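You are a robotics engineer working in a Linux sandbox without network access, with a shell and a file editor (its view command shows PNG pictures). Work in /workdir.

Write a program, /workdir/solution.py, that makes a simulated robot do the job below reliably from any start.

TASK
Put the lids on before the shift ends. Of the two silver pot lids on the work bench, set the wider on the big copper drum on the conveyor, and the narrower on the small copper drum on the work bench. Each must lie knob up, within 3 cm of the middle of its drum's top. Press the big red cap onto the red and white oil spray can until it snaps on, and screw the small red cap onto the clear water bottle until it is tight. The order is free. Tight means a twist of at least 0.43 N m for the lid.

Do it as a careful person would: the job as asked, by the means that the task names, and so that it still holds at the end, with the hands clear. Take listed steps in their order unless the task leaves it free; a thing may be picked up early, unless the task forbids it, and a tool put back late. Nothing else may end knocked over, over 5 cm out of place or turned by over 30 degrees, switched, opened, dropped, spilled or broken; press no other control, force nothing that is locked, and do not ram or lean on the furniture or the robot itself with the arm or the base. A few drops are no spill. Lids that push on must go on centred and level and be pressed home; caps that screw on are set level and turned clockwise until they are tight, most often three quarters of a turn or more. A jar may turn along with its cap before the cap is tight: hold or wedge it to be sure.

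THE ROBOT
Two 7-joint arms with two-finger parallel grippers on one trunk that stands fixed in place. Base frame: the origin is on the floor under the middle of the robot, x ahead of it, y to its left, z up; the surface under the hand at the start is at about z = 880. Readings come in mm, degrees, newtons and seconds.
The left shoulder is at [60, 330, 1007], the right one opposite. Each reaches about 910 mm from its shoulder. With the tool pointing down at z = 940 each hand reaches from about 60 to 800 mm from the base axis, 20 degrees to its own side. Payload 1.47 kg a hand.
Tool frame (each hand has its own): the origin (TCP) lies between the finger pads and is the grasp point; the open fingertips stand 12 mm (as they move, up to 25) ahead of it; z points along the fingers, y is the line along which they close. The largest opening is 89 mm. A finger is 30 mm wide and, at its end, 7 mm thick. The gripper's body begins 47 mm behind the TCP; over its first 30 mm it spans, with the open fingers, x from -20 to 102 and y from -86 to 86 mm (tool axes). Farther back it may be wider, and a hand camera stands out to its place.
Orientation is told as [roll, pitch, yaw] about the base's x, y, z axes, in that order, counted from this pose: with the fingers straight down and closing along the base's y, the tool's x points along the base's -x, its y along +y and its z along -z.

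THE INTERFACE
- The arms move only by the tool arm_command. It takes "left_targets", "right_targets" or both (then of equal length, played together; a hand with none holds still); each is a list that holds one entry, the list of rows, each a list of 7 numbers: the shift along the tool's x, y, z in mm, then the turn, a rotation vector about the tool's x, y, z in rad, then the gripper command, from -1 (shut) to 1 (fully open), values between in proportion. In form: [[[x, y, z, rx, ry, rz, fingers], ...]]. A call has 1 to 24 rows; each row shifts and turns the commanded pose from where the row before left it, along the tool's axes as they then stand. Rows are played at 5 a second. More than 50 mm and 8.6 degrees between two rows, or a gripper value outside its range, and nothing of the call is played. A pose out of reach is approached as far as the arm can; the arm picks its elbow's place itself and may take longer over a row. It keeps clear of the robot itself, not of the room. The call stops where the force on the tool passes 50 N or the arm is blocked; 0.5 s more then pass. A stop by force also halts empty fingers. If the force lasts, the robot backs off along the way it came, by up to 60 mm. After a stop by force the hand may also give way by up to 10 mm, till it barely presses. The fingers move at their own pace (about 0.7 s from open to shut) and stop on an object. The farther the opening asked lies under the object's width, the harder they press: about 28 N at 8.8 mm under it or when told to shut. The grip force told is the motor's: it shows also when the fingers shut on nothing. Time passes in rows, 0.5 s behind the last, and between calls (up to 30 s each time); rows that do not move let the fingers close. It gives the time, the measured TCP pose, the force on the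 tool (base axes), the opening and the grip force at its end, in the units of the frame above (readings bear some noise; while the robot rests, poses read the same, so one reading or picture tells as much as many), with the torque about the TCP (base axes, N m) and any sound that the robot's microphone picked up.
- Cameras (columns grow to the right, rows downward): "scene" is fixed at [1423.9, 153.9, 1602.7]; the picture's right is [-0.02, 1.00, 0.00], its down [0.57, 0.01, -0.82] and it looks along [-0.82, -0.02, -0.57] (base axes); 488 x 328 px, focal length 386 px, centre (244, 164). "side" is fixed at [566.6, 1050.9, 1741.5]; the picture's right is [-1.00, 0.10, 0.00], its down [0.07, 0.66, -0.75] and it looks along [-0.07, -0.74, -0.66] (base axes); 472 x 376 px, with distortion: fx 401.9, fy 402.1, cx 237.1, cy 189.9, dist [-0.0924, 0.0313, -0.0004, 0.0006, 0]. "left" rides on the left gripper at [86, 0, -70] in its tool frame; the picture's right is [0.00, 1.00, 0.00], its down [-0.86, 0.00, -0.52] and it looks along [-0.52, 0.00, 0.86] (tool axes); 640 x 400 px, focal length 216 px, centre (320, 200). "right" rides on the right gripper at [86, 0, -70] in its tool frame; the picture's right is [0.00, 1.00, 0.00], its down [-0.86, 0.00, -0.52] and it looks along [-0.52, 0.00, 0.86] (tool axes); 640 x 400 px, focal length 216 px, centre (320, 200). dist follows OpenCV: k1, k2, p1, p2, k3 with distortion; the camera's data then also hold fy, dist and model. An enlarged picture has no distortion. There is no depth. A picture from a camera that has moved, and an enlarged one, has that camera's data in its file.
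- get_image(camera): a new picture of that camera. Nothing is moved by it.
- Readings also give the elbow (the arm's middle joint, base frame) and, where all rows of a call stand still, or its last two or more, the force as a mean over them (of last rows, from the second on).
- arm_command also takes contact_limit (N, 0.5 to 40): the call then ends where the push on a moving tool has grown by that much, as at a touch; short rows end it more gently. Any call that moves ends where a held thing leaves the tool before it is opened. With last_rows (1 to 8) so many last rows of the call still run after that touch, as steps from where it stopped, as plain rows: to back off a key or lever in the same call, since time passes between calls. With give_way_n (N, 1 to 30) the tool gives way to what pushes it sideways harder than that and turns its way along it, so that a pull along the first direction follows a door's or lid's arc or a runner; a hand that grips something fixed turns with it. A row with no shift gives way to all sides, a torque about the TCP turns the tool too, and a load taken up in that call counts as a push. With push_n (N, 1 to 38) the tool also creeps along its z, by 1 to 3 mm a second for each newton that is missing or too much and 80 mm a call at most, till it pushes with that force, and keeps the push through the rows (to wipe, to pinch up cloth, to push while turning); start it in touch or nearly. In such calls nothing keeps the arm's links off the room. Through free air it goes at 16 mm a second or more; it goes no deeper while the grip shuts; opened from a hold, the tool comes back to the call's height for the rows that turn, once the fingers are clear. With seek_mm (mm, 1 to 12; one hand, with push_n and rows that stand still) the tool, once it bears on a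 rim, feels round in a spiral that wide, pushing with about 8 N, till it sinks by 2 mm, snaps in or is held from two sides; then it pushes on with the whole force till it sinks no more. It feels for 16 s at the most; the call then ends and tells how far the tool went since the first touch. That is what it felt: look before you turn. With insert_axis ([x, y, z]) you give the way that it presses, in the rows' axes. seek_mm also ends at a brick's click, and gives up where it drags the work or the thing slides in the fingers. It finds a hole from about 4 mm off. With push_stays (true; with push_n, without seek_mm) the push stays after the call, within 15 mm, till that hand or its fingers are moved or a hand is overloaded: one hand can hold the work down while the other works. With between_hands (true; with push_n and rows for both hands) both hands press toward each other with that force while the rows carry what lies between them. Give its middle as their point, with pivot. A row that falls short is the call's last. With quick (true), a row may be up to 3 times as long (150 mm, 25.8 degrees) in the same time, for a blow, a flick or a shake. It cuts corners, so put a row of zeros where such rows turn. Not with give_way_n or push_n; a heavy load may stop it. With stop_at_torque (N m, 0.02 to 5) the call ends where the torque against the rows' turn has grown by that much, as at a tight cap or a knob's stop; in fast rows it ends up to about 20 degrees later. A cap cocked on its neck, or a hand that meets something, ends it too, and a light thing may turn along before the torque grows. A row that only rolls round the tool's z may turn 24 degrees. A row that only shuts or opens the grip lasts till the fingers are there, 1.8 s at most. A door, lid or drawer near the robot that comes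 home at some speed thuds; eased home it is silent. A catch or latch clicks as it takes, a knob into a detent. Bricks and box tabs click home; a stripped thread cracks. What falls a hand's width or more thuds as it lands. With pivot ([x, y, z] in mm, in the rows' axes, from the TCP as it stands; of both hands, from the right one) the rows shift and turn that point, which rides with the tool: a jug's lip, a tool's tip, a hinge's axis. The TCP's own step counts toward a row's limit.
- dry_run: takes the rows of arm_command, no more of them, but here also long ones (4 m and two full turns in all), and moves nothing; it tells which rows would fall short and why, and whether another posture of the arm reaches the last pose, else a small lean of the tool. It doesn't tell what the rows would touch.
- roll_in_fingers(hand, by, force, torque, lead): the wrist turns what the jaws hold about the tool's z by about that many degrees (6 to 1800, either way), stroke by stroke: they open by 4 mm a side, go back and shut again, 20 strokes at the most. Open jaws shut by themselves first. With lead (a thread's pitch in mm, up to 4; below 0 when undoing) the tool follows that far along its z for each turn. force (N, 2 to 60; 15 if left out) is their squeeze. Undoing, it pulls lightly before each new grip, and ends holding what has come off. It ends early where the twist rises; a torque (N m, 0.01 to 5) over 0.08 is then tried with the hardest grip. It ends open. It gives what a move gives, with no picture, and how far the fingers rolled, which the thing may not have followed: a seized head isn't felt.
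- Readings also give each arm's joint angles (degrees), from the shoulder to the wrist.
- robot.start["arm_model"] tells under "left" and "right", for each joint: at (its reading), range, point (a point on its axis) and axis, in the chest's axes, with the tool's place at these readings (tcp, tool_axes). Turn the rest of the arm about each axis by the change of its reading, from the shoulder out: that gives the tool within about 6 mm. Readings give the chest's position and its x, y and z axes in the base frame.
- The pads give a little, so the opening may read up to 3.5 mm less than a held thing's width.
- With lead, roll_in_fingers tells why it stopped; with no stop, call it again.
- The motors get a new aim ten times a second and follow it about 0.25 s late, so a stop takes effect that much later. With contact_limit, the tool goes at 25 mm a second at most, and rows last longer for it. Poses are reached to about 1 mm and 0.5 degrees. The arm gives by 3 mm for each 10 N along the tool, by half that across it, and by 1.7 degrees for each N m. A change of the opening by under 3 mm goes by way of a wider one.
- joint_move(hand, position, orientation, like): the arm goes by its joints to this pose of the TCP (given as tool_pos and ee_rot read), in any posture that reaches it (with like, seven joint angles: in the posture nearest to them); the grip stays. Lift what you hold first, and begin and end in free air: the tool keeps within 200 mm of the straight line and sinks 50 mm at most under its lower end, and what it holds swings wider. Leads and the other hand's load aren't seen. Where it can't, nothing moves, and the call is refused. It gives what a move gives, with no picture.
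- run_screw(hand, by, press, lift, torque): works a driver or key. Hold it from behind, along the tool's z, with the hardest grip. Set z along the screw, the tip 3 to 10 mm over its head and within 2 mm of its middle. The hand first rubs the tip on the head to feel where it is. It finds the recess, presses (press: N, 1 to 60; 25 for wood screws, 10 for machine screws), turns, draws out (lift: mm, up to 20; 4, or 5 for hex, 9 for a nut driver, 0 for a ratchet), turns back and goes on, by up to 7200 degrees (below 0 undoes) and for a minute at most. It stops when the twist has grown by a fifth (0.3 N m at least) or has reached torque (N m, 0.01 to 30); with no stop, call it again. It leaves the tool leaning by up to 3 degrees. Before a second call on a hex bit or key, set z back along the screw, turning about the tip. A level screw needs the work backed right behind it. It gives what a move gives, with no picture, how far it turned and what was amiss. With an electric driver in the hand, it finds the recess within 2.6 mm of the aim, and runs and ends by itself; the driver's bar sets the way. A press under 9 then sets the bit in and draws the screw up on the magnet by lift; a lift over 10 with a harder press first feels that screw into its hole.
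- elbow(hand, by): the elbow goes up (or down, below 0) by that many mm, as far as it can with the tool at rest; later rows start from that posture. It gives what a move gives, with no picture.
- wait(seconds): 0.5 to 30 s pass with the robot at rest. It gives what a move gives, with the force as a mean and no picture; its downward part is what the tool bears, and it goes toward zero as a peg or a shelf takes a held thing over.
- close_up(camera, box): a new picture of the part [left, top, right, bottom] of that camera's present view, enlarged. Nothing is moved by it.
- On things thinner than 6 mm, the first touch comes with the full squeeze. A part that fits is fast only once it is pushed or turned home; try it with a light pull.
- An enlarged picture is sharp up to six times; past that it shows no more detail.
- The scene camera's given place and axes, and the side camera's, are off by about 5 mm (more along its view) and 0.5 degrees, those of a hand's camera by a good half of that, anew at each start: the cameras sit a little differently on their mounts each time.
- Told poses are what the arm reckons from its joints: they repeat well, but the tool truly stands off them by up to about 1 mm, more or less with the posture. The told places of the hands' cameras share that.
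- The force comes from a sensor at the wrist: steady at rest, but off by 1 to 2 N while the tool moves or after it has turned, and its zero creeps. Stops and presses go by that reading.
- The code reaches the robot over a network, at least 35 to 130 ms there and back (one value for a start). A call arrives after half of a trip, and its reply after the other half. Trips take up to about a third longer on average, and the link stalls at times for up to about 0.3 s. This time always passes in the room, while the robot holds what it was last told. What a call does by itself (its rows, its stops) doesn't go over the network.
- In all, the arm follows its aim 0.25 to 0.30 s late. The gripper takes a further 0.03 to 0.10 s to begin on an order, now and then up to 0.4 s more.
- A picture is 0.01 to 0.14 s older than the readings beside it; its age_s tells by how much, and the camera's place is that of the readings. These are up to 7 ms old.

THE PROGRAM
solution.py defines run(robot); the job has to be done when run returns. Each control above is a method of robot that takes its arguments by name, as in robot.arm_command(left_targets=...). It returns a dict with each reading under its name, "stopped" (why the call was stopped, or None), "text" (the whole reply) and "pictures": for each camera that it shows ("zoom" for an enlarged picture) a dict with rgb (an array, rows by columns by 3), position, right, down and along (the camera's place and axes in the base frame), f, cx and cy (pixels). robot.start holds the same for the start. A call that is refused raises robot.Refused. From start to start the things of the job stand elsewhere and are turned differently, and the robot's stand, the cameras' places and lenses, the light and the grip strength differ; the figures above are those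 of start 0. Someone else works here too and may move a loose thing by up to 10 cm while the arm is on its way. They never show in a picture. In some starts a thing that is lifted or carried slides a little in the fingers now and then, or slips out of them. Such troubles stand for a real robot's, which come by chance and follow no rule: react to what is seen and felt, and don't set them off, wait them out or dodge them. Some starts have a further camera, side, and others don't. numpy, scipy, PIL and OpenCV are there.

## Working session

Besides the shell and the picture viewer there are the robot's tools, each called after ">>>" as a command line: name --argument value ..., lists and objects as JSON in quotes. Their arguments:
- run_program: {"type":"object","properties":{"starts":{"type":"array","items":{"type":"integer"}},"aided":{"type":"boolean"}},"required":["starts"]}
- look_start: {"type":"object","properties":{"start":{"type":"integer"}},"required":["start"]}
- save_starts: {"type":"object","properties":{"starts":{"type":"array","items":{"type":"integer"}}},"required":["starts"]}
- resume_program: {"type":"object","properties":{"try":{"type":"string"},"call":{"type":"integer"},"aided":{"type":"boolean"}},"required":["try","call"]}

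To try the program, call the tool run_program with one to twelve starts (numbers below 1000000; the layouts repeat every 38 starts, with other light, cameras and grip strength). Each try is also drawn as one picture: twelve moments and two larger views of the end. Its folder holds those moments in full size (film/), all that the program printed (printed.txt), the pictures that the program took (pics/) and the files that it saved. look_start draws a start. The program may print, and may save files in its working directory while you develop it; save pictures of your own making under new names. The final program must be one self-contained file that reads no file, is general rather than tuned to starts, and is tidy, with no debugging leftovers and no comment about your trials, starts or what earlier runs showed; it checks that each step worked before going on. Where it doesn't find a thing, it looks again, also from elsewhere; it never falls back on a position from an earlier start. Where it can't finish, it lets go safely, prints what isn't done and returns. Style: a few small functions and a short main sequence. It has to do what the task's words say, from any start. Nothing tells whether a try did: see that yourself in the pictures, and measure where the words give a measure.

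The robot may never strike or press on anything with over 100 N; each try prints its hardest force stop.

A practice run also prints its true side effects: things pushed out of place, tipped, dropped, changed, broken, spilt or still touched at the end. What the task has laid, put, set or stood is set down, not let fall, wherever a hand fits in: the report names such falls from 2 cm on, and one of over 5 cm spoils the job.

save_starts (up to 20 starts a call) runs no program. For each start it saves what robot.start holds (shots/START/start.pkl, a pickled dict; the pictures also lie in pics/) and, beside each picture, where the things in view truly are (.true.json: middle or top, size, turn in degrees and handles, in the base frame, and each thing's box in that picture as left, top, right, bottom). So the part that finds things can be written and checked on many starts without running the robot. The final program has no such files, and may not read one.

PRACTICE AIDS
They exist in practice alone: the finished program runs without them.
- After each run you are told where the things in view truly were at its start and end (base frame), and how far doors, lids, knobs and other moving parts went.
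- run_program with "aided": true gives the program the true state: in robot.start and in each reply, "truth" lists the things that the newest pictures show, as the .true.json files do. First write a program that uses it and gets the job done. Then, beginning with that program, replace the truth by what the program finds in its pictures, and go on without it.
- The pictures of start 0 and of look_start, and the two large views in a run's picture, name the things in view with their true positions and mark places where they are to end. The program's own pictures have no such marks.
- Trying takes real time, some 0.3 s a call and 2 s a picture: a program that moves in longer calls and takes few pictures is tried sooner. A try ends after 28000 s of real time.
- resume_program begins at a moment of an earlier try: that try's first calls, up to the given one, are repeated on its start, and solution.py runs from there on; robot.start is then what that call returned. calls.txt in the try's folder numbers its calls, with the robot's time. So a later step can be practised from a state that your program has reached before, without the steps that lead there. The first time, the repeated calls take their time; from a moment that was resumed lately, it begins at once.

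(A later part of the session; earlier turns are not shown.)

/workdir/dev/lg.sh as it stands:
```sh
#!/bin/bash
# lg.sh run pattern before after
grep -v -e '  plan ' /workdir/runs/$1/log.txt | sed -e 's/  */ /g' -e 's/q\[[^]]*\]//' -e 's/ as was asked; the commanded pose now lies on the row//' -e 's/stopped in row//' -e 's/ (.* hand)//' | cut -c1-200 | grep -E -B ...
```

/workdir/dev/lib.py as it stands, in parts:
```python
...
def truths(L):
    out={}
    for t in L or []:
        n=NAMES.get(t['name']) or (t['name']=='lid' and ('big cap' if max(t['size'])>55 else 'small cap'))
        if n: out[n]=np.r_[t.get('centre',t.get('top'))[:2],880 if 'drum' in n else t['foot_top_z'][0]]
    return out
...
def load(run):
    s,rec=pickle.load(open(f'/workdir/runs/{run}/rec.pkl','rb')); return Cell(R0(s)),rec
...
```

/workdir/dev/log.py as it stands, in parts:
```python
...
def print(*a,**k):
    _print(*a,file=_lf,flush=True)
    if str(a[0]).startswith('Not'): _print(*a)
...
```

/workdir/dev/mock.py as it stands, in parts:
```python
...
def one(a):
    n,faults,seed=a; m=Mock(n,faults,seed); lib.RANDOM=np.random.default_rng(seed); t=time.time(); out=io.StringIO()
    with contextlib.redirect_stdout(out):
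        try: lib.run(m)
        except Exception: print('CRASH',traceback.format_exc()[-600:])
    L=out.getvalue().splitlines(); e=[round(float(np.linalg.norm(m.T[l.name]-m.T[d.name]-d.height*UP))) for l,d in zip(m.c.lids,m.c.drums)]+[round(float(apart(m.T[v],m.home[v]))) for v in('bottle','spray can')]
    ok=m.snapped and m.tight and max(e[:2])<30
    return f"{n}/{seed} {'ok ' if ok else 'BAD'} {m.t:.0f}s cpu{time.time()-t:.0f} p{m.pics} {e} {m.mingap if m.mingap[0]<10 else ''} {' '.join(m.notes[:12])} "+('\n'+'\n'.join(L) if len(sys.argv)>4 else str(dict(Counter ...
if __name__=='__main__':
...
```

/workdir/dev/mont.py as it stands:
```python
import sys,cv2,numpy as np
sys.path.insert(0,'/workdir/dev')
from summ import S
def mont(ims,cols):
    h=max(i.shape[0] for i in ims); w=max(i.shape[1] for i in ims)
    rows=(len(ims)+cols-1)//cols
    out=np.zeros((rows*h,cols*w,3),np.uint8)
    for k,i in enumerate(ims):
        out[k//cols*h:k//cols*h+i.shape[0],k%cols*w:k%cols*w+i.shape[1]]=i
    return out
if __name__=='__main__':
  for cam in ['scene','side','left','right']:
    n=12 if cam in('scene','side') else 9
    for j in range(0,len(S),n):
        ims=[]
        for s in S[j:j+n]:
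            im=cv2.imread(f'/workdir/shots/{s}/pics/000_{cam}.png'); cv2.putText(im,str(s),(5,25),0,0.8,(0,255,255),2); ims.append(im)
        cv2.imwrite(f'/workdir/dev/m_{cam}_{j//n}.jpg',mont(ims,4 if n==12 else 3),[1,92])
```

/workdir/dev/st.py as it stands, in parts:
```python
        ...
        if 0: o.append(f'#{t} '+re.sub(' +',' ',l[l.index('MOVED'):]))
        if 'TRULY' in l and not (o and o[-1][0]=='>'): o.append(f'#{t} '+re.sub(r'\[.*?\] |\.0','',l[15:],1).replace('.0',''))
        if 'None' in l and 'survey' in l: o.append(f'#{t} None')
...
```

```bash
cd /workdir/dev && sed -i "s/l\[15:\],1)/l[15:],count=1)/" st.py; cat > tr.py <<'E'
# tr.py run name : truth history of a thing
from lib import *
c,rec=load(sys.argv[1]); last=None
for i,r in enumerate(rec):
    for t in r['truth'] or []:
        if sys.argv[2] in truths([t]):
            v=np.r_[t['centre'],t.get('tilt',0)]
            if last is None or np.abs(v-last).max()>2.5: print(f'@{i}',v.astype(int).tolist(),end='; '); last=v
print()
E
for a in "024_start127 big" "024_start135 big" "024_start135 small" "024_start130 small"; do set -- $a; python3 tr.py $1 "$2 cap" | cut -c1-600; done; ./lg.sh 024_start127 '#98 ' 8 1 | cut -c1-120; ./lg.sh 024_start135 'Looking|^== (close|hold|screw|lay|put_b)' | grep -v -e '^--' | sed 's/Looking again, as//' | cut -c1-45 | tr '\n' ';'; python3 - <<'E'
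import cv2,numpy as np
ims=[cv2.imread(f'/workdir/runs/024_start{s}/film.png')[600:,:640] for s in (127,135,136)]
cv2.imwrite('v.jpg',np.hstack(ims)[::1,::1])
E
```

```text
@2 [330, -120, 903, 0]; @16 [239, -164, 1095, 1]; @24 [230, -83, 1032, 29]; @148 [223, -83, 1032, 30]; 
@2 [380, -170, 903, 0]; @16 [278, -113, 1094, 0]; @208 [96, -191, 763, 180]; 
@2 [600, -280, 891, 0]; @80 [431, -295, 1180, 0]; @88 [481, -332, 891, 180]; @126 [563, -275, 897, 90]; @132 [580, -278, 891, 0]; @144 [580, -275, 891, 0]; @308 [460, -141, 1185, 0]; @316 [440, -183, 1134, 0]; @320 [441, -186, 1134, 1]; @344 [440, -184, 1119, 0]; @498 [434, -327, 1118, 0]; @530 [442, -243, 1118, 0]; @562 [412, -352, 1118, 0]; 
@2 [550, -130, 891, 0]; @56 [547, -129, 891, 0]; @58 [262, -102, 1179, 0]; @74 [322, 209, 891, 180]; @80 [418, 236, 891, 180]; @140 [346, 246, 897, 90]; @146 [333, 222, 891, 0]; @156 [209, -129, 1179, 0]; @164 [261, -170, 1134, 0]; @168 [258, -166, 1119, 0]; @178 [365, 166, 891, 0]; @188 [222, -115, 1179, 0]; @196 [258, -167, 1134, 1]; @200 [255, -163, 1134, 0]; @208 [256, -166, 1134, 0]; @220 [258, -166, 1119, 0]; @230 [258, -163, 1119, 0]; @238 [258, -162, 1116, 0]; 
 #87 [124] arm r [ 228.4 -96. 1157.1 -65.8 89.9] F[-0.2 0.4 0.4] Mz0.01 gap 88.8  
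 #88 [125] arm r [ 229.7 -87. 1157.1 -64.7 90.2] F[-0.3 0.1 0.2] Mz0.01 gap 88.8  
 survey @42 big drum:2 small drum:2 wide lid:1 narrow lid:3 bottle:1 spray can:17 small cap:0
 fit @43 right measure big cap score 0.37 raw err [ 2. 3.3 -16.6] tilt 29
 measure spray can [228.1 -86.9 880. ] err [ 1.1 17.1 0. ]
 #95 [127] arm r [ 229.7 -87.4 1157.1 -64.8 90.2] F[-0.1 -0.2 0.3] Mz0.01 gap 20.0  
 #96 [128] arm r [ 228.2 -86.5 1132.1 -64.8 89.9] F[-0.4 0.2 0.3] Mz0.0 gap 20.0  
 #97 [131] arm r [ 228.2 -86.5 1090.6 -65.3 89.9] F[-0.3 0. 1.2] Mz-0.01 gap 20.4  4  11: TOUCH 
 #98 [132] arm r [ 228.1 -86.3 1090.5 -65.3 89.9] F[-0.3 -0.4 1.8] Mz0.0 gap 20.4  4  3: TOUCH' 
Looking again, as the hand touched something on its way in.
== close_can ;Looking: INJECTED drop of big cap [ 302. -70.; the big cap is not in the fingers.;== close_can ; there is no clear way for the hand.;== close_bottle ;Looking: INJECTED drop of small cap [ 423. -3; the small cap is not in the fingers.;== close_bottle ; the small cap is not in the fingers.;== lay_lid wide lid big drum;== lay_lid narrow lid small drum;== close_can ; there is no clear way for the hand.;== close_can ; there is no clear way for the hand.;== close_bottle ;== hold_bottle ; there is no clear way for the hand.;== close_bottle ;== hold_bottle ; there is no clear way for the hand.;== close_can ; there is no clear way for the hand.;== close_can ; there is no clear way for the hand.;== close_bottle ;== hold_bottle ; there is no clear way for the hand.;== close_bottle ;== hold_bottle ; there is no clear way for the hand.;== put_back ; the bottle finds no footing.; the bottle is not where it should be.;== put_back ; the bottle finds no footing.; the small cap is not where it should be.;== put_back ;
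```

View /workdir/dev/v.jpg

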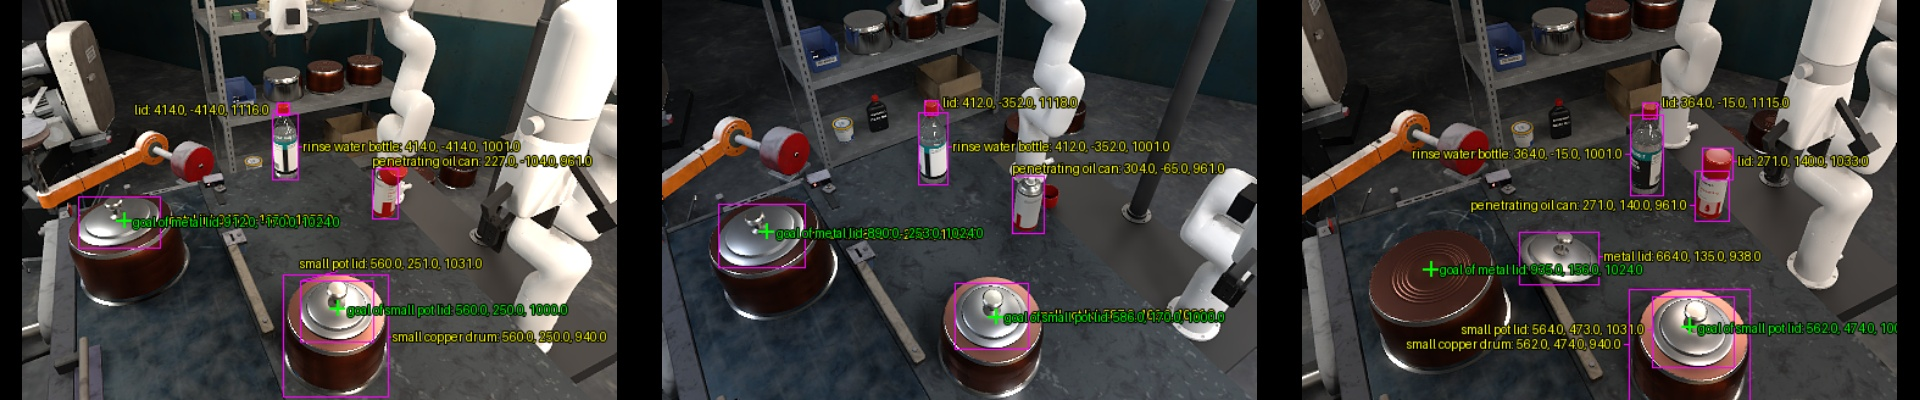

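```bash
cd /workdir/dev; wc -l src/*; cat build.sh
```

```text
   29 src/0head.py
  107 src/1things.py
  222 src/2arm.py
  110 src/3plan.py
   40 src/4cell.py
  137 src/5a_view.py
  124 src/5b_find.py
  369 src/6steps.py
   62 src/7main.py
 1200 total
#!/bin/bash
# build.sh aided|dev|final
cd /workdir/dev
case $1 in
 aided) cat src/[0-4]*.py stub.py src/[6-9]*.py log.py > ../solution.py;;
 dev) cat src/*.py log.py > ../solution.py;;
 final) cat src/*.py > ../solution.py;;
esac
python3 -m py_compile ../solution.py && wc -l ../solution.py
```

```bash
cd /workdir/dev; cat src/0head* src/1things* src/2arm*
```

```text
"""Put the pot lids on the copper drums and the red caps on the spray can and the bottle.

Lengths are in mm, angles in degrees.  A pose of a hand is (x, y, z, heading, pitch): the
fingers point toward the heading, pitch degrees below level, and close along a level line.
"""
from collections import Counter, namedtuple
from contextlib import suppress
from functools import partial
from itertools import cycle, islice

import cv2
import numpy as np
from scipy.linalg import null_space
from scipy.spatial.transform import Rotation

BENCH = 880.0
UP = np.array([0.0, 0.0, 1.0])
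WIDE_OPEN = 89.0
RANDOM = np.random.default_rng(0)


class Trouble(Exception):
    """A step did not go as planned."""


class NoWay(Trouble):
    """No clear way was found for a hand."""


# ---------------------------------------------------------------- the things of the job

Mark = namedtuple('Mark', 'colour contrast angles inner outer')
Edge = namedtuple('Edge', 'profile colour arc', defaults=('any', 180))
Grip = namedtuple('Grip', 'width height pitches')


def around(arc, count):
    """Angles spread evenly over arc degrees to both sides."""
    return np.linspace(-arc, arc, 2 * count + 1)[1::2]


def patch(colour, contrast, radius, bottom, top):
    """The mark of a squat cylinder that has more of a colour than what is behind it."""
    inset = min(5, (top - bottom) / 2)
    return Mark(colour, contrast, around(180, 16),
                [(radius - 7, bottom + inset), (radius - 7, top - inset)],
                [(radius + 7, bottom - inset), (radius + 7, top + inset)])


def column(colour, contrast, radius, bottom, top):
    """The mark of a tall cylinder that has more of a colour than what is beside it."""
    heights = np.linspace(bottom, top, 16)
    return Mark(colour, contrast, [-85, 85] * 8,
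                [[(radius - 8, h)] for h in heights], [[(radius + 8, h)] for h in heights])


def band(colour, contrast, radius, height, beside):
    """The mark of a band that has more of a colour than the height beside it."""
    return Mark(colour, contrast, around(80, 16), [(radius, height)], [(radius, beside)])


class Thing:
    """A round thing that stands upright; heights count from its foot.

    body:  its bulk, as cylinders (radius, top)
    marks: what it is recognised by from afar
    edges: the outlines by which it is measured from close by
    grip:  how it is taken
    seat:  the height at which a cap comes to rest on it
    """

    def __init__(self, name, body, marks, edges, grip=None, seat=None):
        self.name, self.body, self.marks, self.edges = name, body, marks, edges
        self.grip, self.seat, self.rim = grip, seat, edges[0].profile[-1][1]
        self.radius, self.height = np.max(body, axis=0)
        self.foot, self.cap, self.closed, self.upright = None, None, False, True

    def point(self, height):
        if self.foot is None:
            raise Trouble(f'the {self.name} is nowhere to be seen')
        return self.foot + height * UP

    def solids(self, foot=None):
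        x, y, z = self.foot if foot is None else foot
        body = self.body + ([(self.cap.radius, self.seat + self.cap.height)] if self.cap else [])
        return np.array([[x, y, z + top / 2, top / 2, radius, 0] for radius, top in body])


def copper_drum(name, radius, height):
    return Thing(name, [(1.08 * radius, height)], [patch('copper', 0.15, radius, 10, height - 6)],
                 [Edge([(0.91 * radius, height)])])


def pot_lid(name, radius, pitches):
    return Thing(name, [(radius, 12), (0.8 * radius, 28), (20, 62)],
                 [patch('white', 0.5, radius, 3, 3)],
                 [Edge([(radius, 2)]), Edge([(19, 57)])], Grip(38, 55, pitches))


def red_cap(name, profile, grip_height):
    radius, height = np.max(profile, axis=0)
    return Thing(name, [(radius, height)], [patch('red', 0.4, radius, 0, height)],
                 [Edge(profile)], Grip(2 * radius, grip_height, (90, 72, 55)))


def spray_can():
    marks = [column('white', 0.5, 33, 30, 125),
             band('red', 0.2, 32, 12, -12), band('red', 0.2, 32, 12, 50)]
    edges = [Edge([(33, 0), (32.3, 130)]), Edge([(16.8, 146)]), Edge([(7.8, 160)])]
    return Thing('spray can', [(33, 138), (18, 162)], marks, edges, Grip(66, 133, (90, 60, 10)), seat=131)


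def water_bottle():
    marks = [Mark('red', 0.05, around(180, 16), [(15, 223)], [(32, 213), (32, 233)]),
             band('teal', 0.1, 38, 133, 165), band('white', 0.4, 37, 8, -12),
             column('white', 0.3, 38, 30, 170)]
    edges = [Edge([(17.4, 219.5)], 'red', 90), Edge([(15.9, 224.5)], 'red', 90)]
    return Thing('bottle', [(38, 175), (28, 205), (17, 243)], marks, edges,
                 Grip(73, 130, (6,)), seat=228)


def apart(a, b):
    """Level distances between points."""
    return np.linalg.norm(a[..., :2] - b[..., :2], axis=-1)


def gaps(a, b):
    """Distances between solids: upright cylinders (x, y, z, half height, radius, padding)."""
    a = np.moveaxis(np.float32(a), -1, 0)[..., :, None]
    b = np.moveaxis(np.float32(b), -1, 0)[..., None, :]
    across = np.sqrt((a[0] - b[0]) ** 2 + (a[1] - b[1]) ** 2) - a[4] - b[4]
    above = np.abs(a[2] - b[2]) - a[3] - b[3]
    outside = np.sqrt(np.maximum(across, 0) ** 2 + np.maximum(above, 0) ** 2)
    return outside + np.minimum(np.maximum(across, above), 0) - a[5] - b[5]


# ---------------------------------------------------------------- the arms

# Chains of balls (x, y, z, radius) that enclose links 1 to 6 of the right arm, measured from
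# its shoulder with all joints at zero.  The left arm is its mirror image.
LINKS = [
    [(0, 0, -45, 54), (0, -8, 0, 56)],
    [(0, 75, 0, 54), (0, 75, 115, 52), (0, 0, 120, 50), (0, 0, 190, 48)],
    [(22, 18, 245, 44), (52, 25, 293, 50)],
    [(52, -20, 293, 48), (52, -68, 293, 50), (-25, -68, 380, 50), (-25, 0, 390, 47),
     (-25, 0, 480, 46)],
    [(-25, -20, 510, 42), (-25, -55, 570, 40), (-25, -58, 635, 44)],
    [(-25, -20, 635, 44), (-25, 22, 635, 45), (-101, 0, 630, 47), (-101, 0, 740, 42)],
]
UPPER_ARM = 10  # so many of an arm's solids enclose its shoulder and upper arm
POST = np.array([[-95, 0, 1300, 600, 70, 0]])


def frame(pose):
    """The 4 x 4 tool frames of poses."""
    pose = np.asarray(pose, float)
    h, p = np.radians(pose[..., 3]), np.radians(pose[..., 4])
    out = np.zeros(pose.shape[:-1] + (4, 4))
    out[..., :3, 0] = np.stack([np.cos(h) * np.sin(p), np.sin(h) * np.sin(p), np.cos(p)], -1)
    out[..., :2, 1] = np.stack([np.sin(h), -np.cos(h)], -1)
    out[..., :3, 2] = np.stack([np.cos(h) * np.cos(p), np.sin(h) * np.cos(p), -np.sin(p)], -1)
    out[..., :3, 3], out[..., 3, 3] = pose[..., :3], 1
    return out


def shifted(pose, up=0.0, back=0.0):
    """The pose raised, and drawn back level against its heading."""
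    h = np.radians(pose[3])
    return pose + np.array([-back * np.cos(h), -back * np.sin(h), up, 0, 0])


def way_in(pose):
    """The poses in which the hand looks at a thing, lines up with it and takes it."""
    if pose[4] < 15:
        return [shifted(pose, 130, 85), shifted(pose, 0, 85), pose]
    if pose[4] < 50:
        return [shifted(pose, 110, 60), shifted(pose, 45, 12), pose]
    return [shifted(pose, 75), shifted(pose, 50), pose]


def down_and_away(pose):
    """The poses in which the hand brings a thing over its place, sets it down and leaves it."""
    away, over, _ = way_in(pose)
    return [over, pose, away]


def beads(chain):
    """A chain of balls filled in so that they overlap."""
    chain = np.array(chain, float)
    return np.vstack([np.linspace(a, b, int(np.linalg.norm(b - a) / 48) + 1, endpoint=False)
                      for a, b in zip(chain, chain[1:])] + [chain[-1]])


def hand_balls(opening):
    """Balls that enclose the camera, the gripper's body and the fingers, in tool axes."""
    half = np.vstack([beads([(0, 24, -110, 34), (0, 28, -72, 26)]),
                      beads([(0, 40 + 0.3 * opening, -58, 21), (0, opening / 2, 4, 17)])])
    return np.vstack([half, half * [1, -1, 1, 1], [(60, 0, -105, 18), (92, 0, -80, 26)]])


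class Arm:
    """One arm: a model of its links, and the moves that it makes."""

    def __init__(self, cell, side):
        self.cell, self.side = cell, side
        self.sign = 1 if side == 'left' else -1
        self.ready = np.array([380, 430 * self.sign, 1280, 95 * self.sign, 90.0])
        self.opening = WIDE_OPEN
        self.load, self.trail = None, []
        model, chest = cell.now['arm_model'][side], np.array(cell.now['chest position'])
        self.at, self.limits = np.array(model['at']), np.array(model['range']).T
        self.points, self.axes = np.array(model['point']) + chest, np.array(model['axis'])
        self.shoulder = self.points[0]
        self.tool = np.eye(4)
        self.tool[:3] = np.column_stack([*model['tool_axes'], model['tcp'] + chest])
        self.balls = [beads(chain) for chain in LINKS]
        for balls, link in zip(self.balls, self.links(np.zeros((1, 7)))[0]):
            upright = balls[:, :3] * [1, -self.sign, 1] + self.shoulder
            balls[:, :3] = (upright - link[:3, 3]) @ link[:3, :3]
        self.way_out = [shifted(self.pose(), max(BENCH + 340 - self.pose()[2], 0))]

    def reading(self, name):
        return np.array(self.cell.now[f'{self.side}_{name}'])

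    def frame(self):
        out = np.eye(4)
        out[:3, :3] = Rotation.from_euler('xyz', self.reading('ee_rot'), degrees=True).as_matrix()
        out[:3, 3] = self.reading('tool_pos')
        return out * [-1, 1, -1, 1]

    def bearing(self, point):
        return np.degrees(np.arctan2(point[1] - self.shoulder[1], point[0] - self.shoulder[0]))

    def distance(self, point):
        return np.linalg.norm(point[..., :2] - self.shoulder[:2], axis=-1)

    def pose(self):
        """The measured pose, its heading counted the way that the last joint is wound."""
        tool = self.frame()
        wound = self.bearing(tool[:3, 3]) + self.sign * self.reading('joint angles')[6]
        heading = (np.degrees(np.arctan2(tool[0, 1], -tool[1, 1])) - wound + 180) % 360 - 180
        return np.r_[tool[:3, 3], wound + heading, np.degrees(np.arctan2(-tool[2, 2], tool[2, 0]))]

    def links(self, joints):
        """For each row of joint angles, how each link has moved from the model's posture."""
        angle = np.radians(joints - self.at)[..., None, None]
        cross = np.cross(np.eye(3), self.axes[:, None])
        out = np.tile(np.eye(4), (len(joints), 7, 1, 1))
        out[..., :3, :3] += np.sin(angle) * cross + (1 - np.cos(angle)) * (cross @ cross)
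        out[..., :3, 3] = self.points - (out[..., :3, :3] @ self.points[..., None])[..., 0]
        for j in range(1, 7):
            out[:, j] = out[:, j - 1] @ out[:, j]
        return out

    def follow(self, joints, poses):
        """Where the least joint motion toward nearby poses leads, and by how much it misses."""
        goal = frame(poses)
        for _ in range(3):
            links = self.links(joints)
            tool = links[:, 6] @ self.tool
            axes = (links[..., :3, :3] @ self.axes[..., None])[..., 0]
            points = (links[..., :3, :3] @ self.points[..., None])[..., 0] + links[..., :3, 3]
            rates = np.concatenate([np.cross(axes, tool[:, None, :3, 3] - points), 300 * axes], 2)
            turn = np.cross(tool[:, :3, :3], goal[:, :3, :3], axis=1).sum(2) / 2
            error = np.concatenate([(goal - tool)[:, :3, 3], 300 * turn], 1)[..., None]
            step = rates @ np.linalg.solve(rates.transpose(0, 2, 1) @ rates + 20 * np.eye(6), error)
            joints = joints + np.degrees(step[..., 0])
        return joints, np.linalg.norm(error, axis=(1, 2))

    def solids(self, joints, load=None, opening=WIDE_OPEN):
        """For each row of joint angles, solids that enclose the arm, the hand and its load."""
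        links = self.links(np.atleast_2d(joints))
        links[:, 6] = links[:, 6] @ self.tool
        parts = []
        for link, balls in zip(links.swapaxes(0, 1), self.balls + [hand_balls(opening)]):
            part = np.zeros((len(link), len(balls), 6))
            part[..., :3] = balls[:, :3] @ link[:, :3, :3].swapaxes(1, 2) + link[:, None, :3, 3]
            part[..., 5] = balls[:, 3]
            parts.append(part)
        if load:
            parts.append(np.tile(load.solids(-load.grip.height * UP), (len(links), 1, 1)))
            parts[-1][..., :3] += links[:, 6, None, :3, 3]
        return np.concatenate(parts, 1)

    def play(self, rows, **options):
        """Play rows; tell whether they ran to their end."""
        fingers = -1.0 if self.load else 2 * self.opening / WIDE_OPEN - 1
        rows = [[*map(float, row), fingers] for row in rows]
        reply = self.cell.call('arm_command', **{f'{self.side}_targets': [rows]}, **options)
        if self.load and self.reading('finger_gap') < 6:
            lost, self.load, self.way_out = self.load, None, way_in(self.pose())[:2]
            lost.foot = np.r_[self.pose()[:2], BENCH]
            raise Trouble(f'the {lost.name} is not in the fingers')
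        if reply['stopped'] and not options:
            raise Trouble(reply['stopped'])
        return not reply['stopped']

    def move(self, goal, step=32.0, **options):
        """Go straight to a pose in rows of about step mm; tell whether the hand got there."""
        start = self.pose()
        count = int(max(np.linalg.norm((goal - start)[:3]) / step,
                        np.linalg.norm((goal - start)[3:]) / 7)) + 1
        frames = frame(np.linspace(start, goal, count + 1))
        frames[0] = self.frame()
        steps = np.linalg.inv(frames[:-1]) @ frames[1:]
        rows = np.c_[steps[:, :3, 3], Rotation.from_matrix(steps[:, :3, :3]).as_rotvec()]
        return all(self.play(part, **options) for part in np.array_split(rows, (count + 23) // 24))

    def travel(self, poses, step=32.0):
        for pose in poses:
            if np.abs(pose - self.pose()).max() > 3:
                self.move(pose, step)

    def open(self, opening=WIDE_OPEN):
        self.load, self.opening = None, opening
        self.play(np.zeros((1, 6)))

    def squeeze(self, thing):
        """Shut the fingers on a thing."""
        self.opening = 0
        self.play(np.zeros((2, 6)))
        if abs(self.reading('finger_gap') + 1 - thing.grip.width) > 6:
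            raise Trouble(f'the fingers have no proper hold on the {thing.name}')

    def reach_in(self, poses):
        """Go through the poses, feeling the way to the last one, and remember the way out."""
        for pose in poses[:-1]:
            self.travel([pose])
            self.way_out.append(pose)
        if not any(self.move(poses[-1], step, contact_limit=4) for step in (5, 2)):
            raise Trouble('the hand touched something on its way in')

    def touch_down(self, pose):
        """Lower the load till it touches; return how far above the pose that was."""
        if self.pose()[2] < pose[2] + 25 or self.move(shifted(pose, 20), 5, contact_limit=4):
            self.move(shifted(pose, -25), 2, contact_limit=3)
        return self.pose()[2] - pose[2]

    def take_route(self, route):
        self.trail += [self.pose(), *route[:-1]]
        self.travel(route)

    def take_posture(self, joints, pose):
        """Go by the joints to a pose, in the posture nearest to the given one."""
        angles = Rotation.from_matrix(frame(pose)[:3, :3] * [-1, 1, -1]).as_euler('xyz', degrees=True)
        self.cell.call('joint_move', hand=self.side, position=pose[:3].tolist(),
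                       orientation=angles.tolist(), like=[*map(float, joints)])

    def back_out(self):
        """Leave by the way in, and bend the elbow if the arm is then stretched."""
        while self.way_out:
            self.travel([self.way_out.pop()], 20)
        joints, pose = self.reading('joint angles'), self.pose()
        if joints[3] < 30:
            pose[:2] += 0.04 * (self.shoulder - pose[:3])[:2]
            self.take_posture(joints + [0, -12, 0, 28, 0, 0, 0], pose)
```

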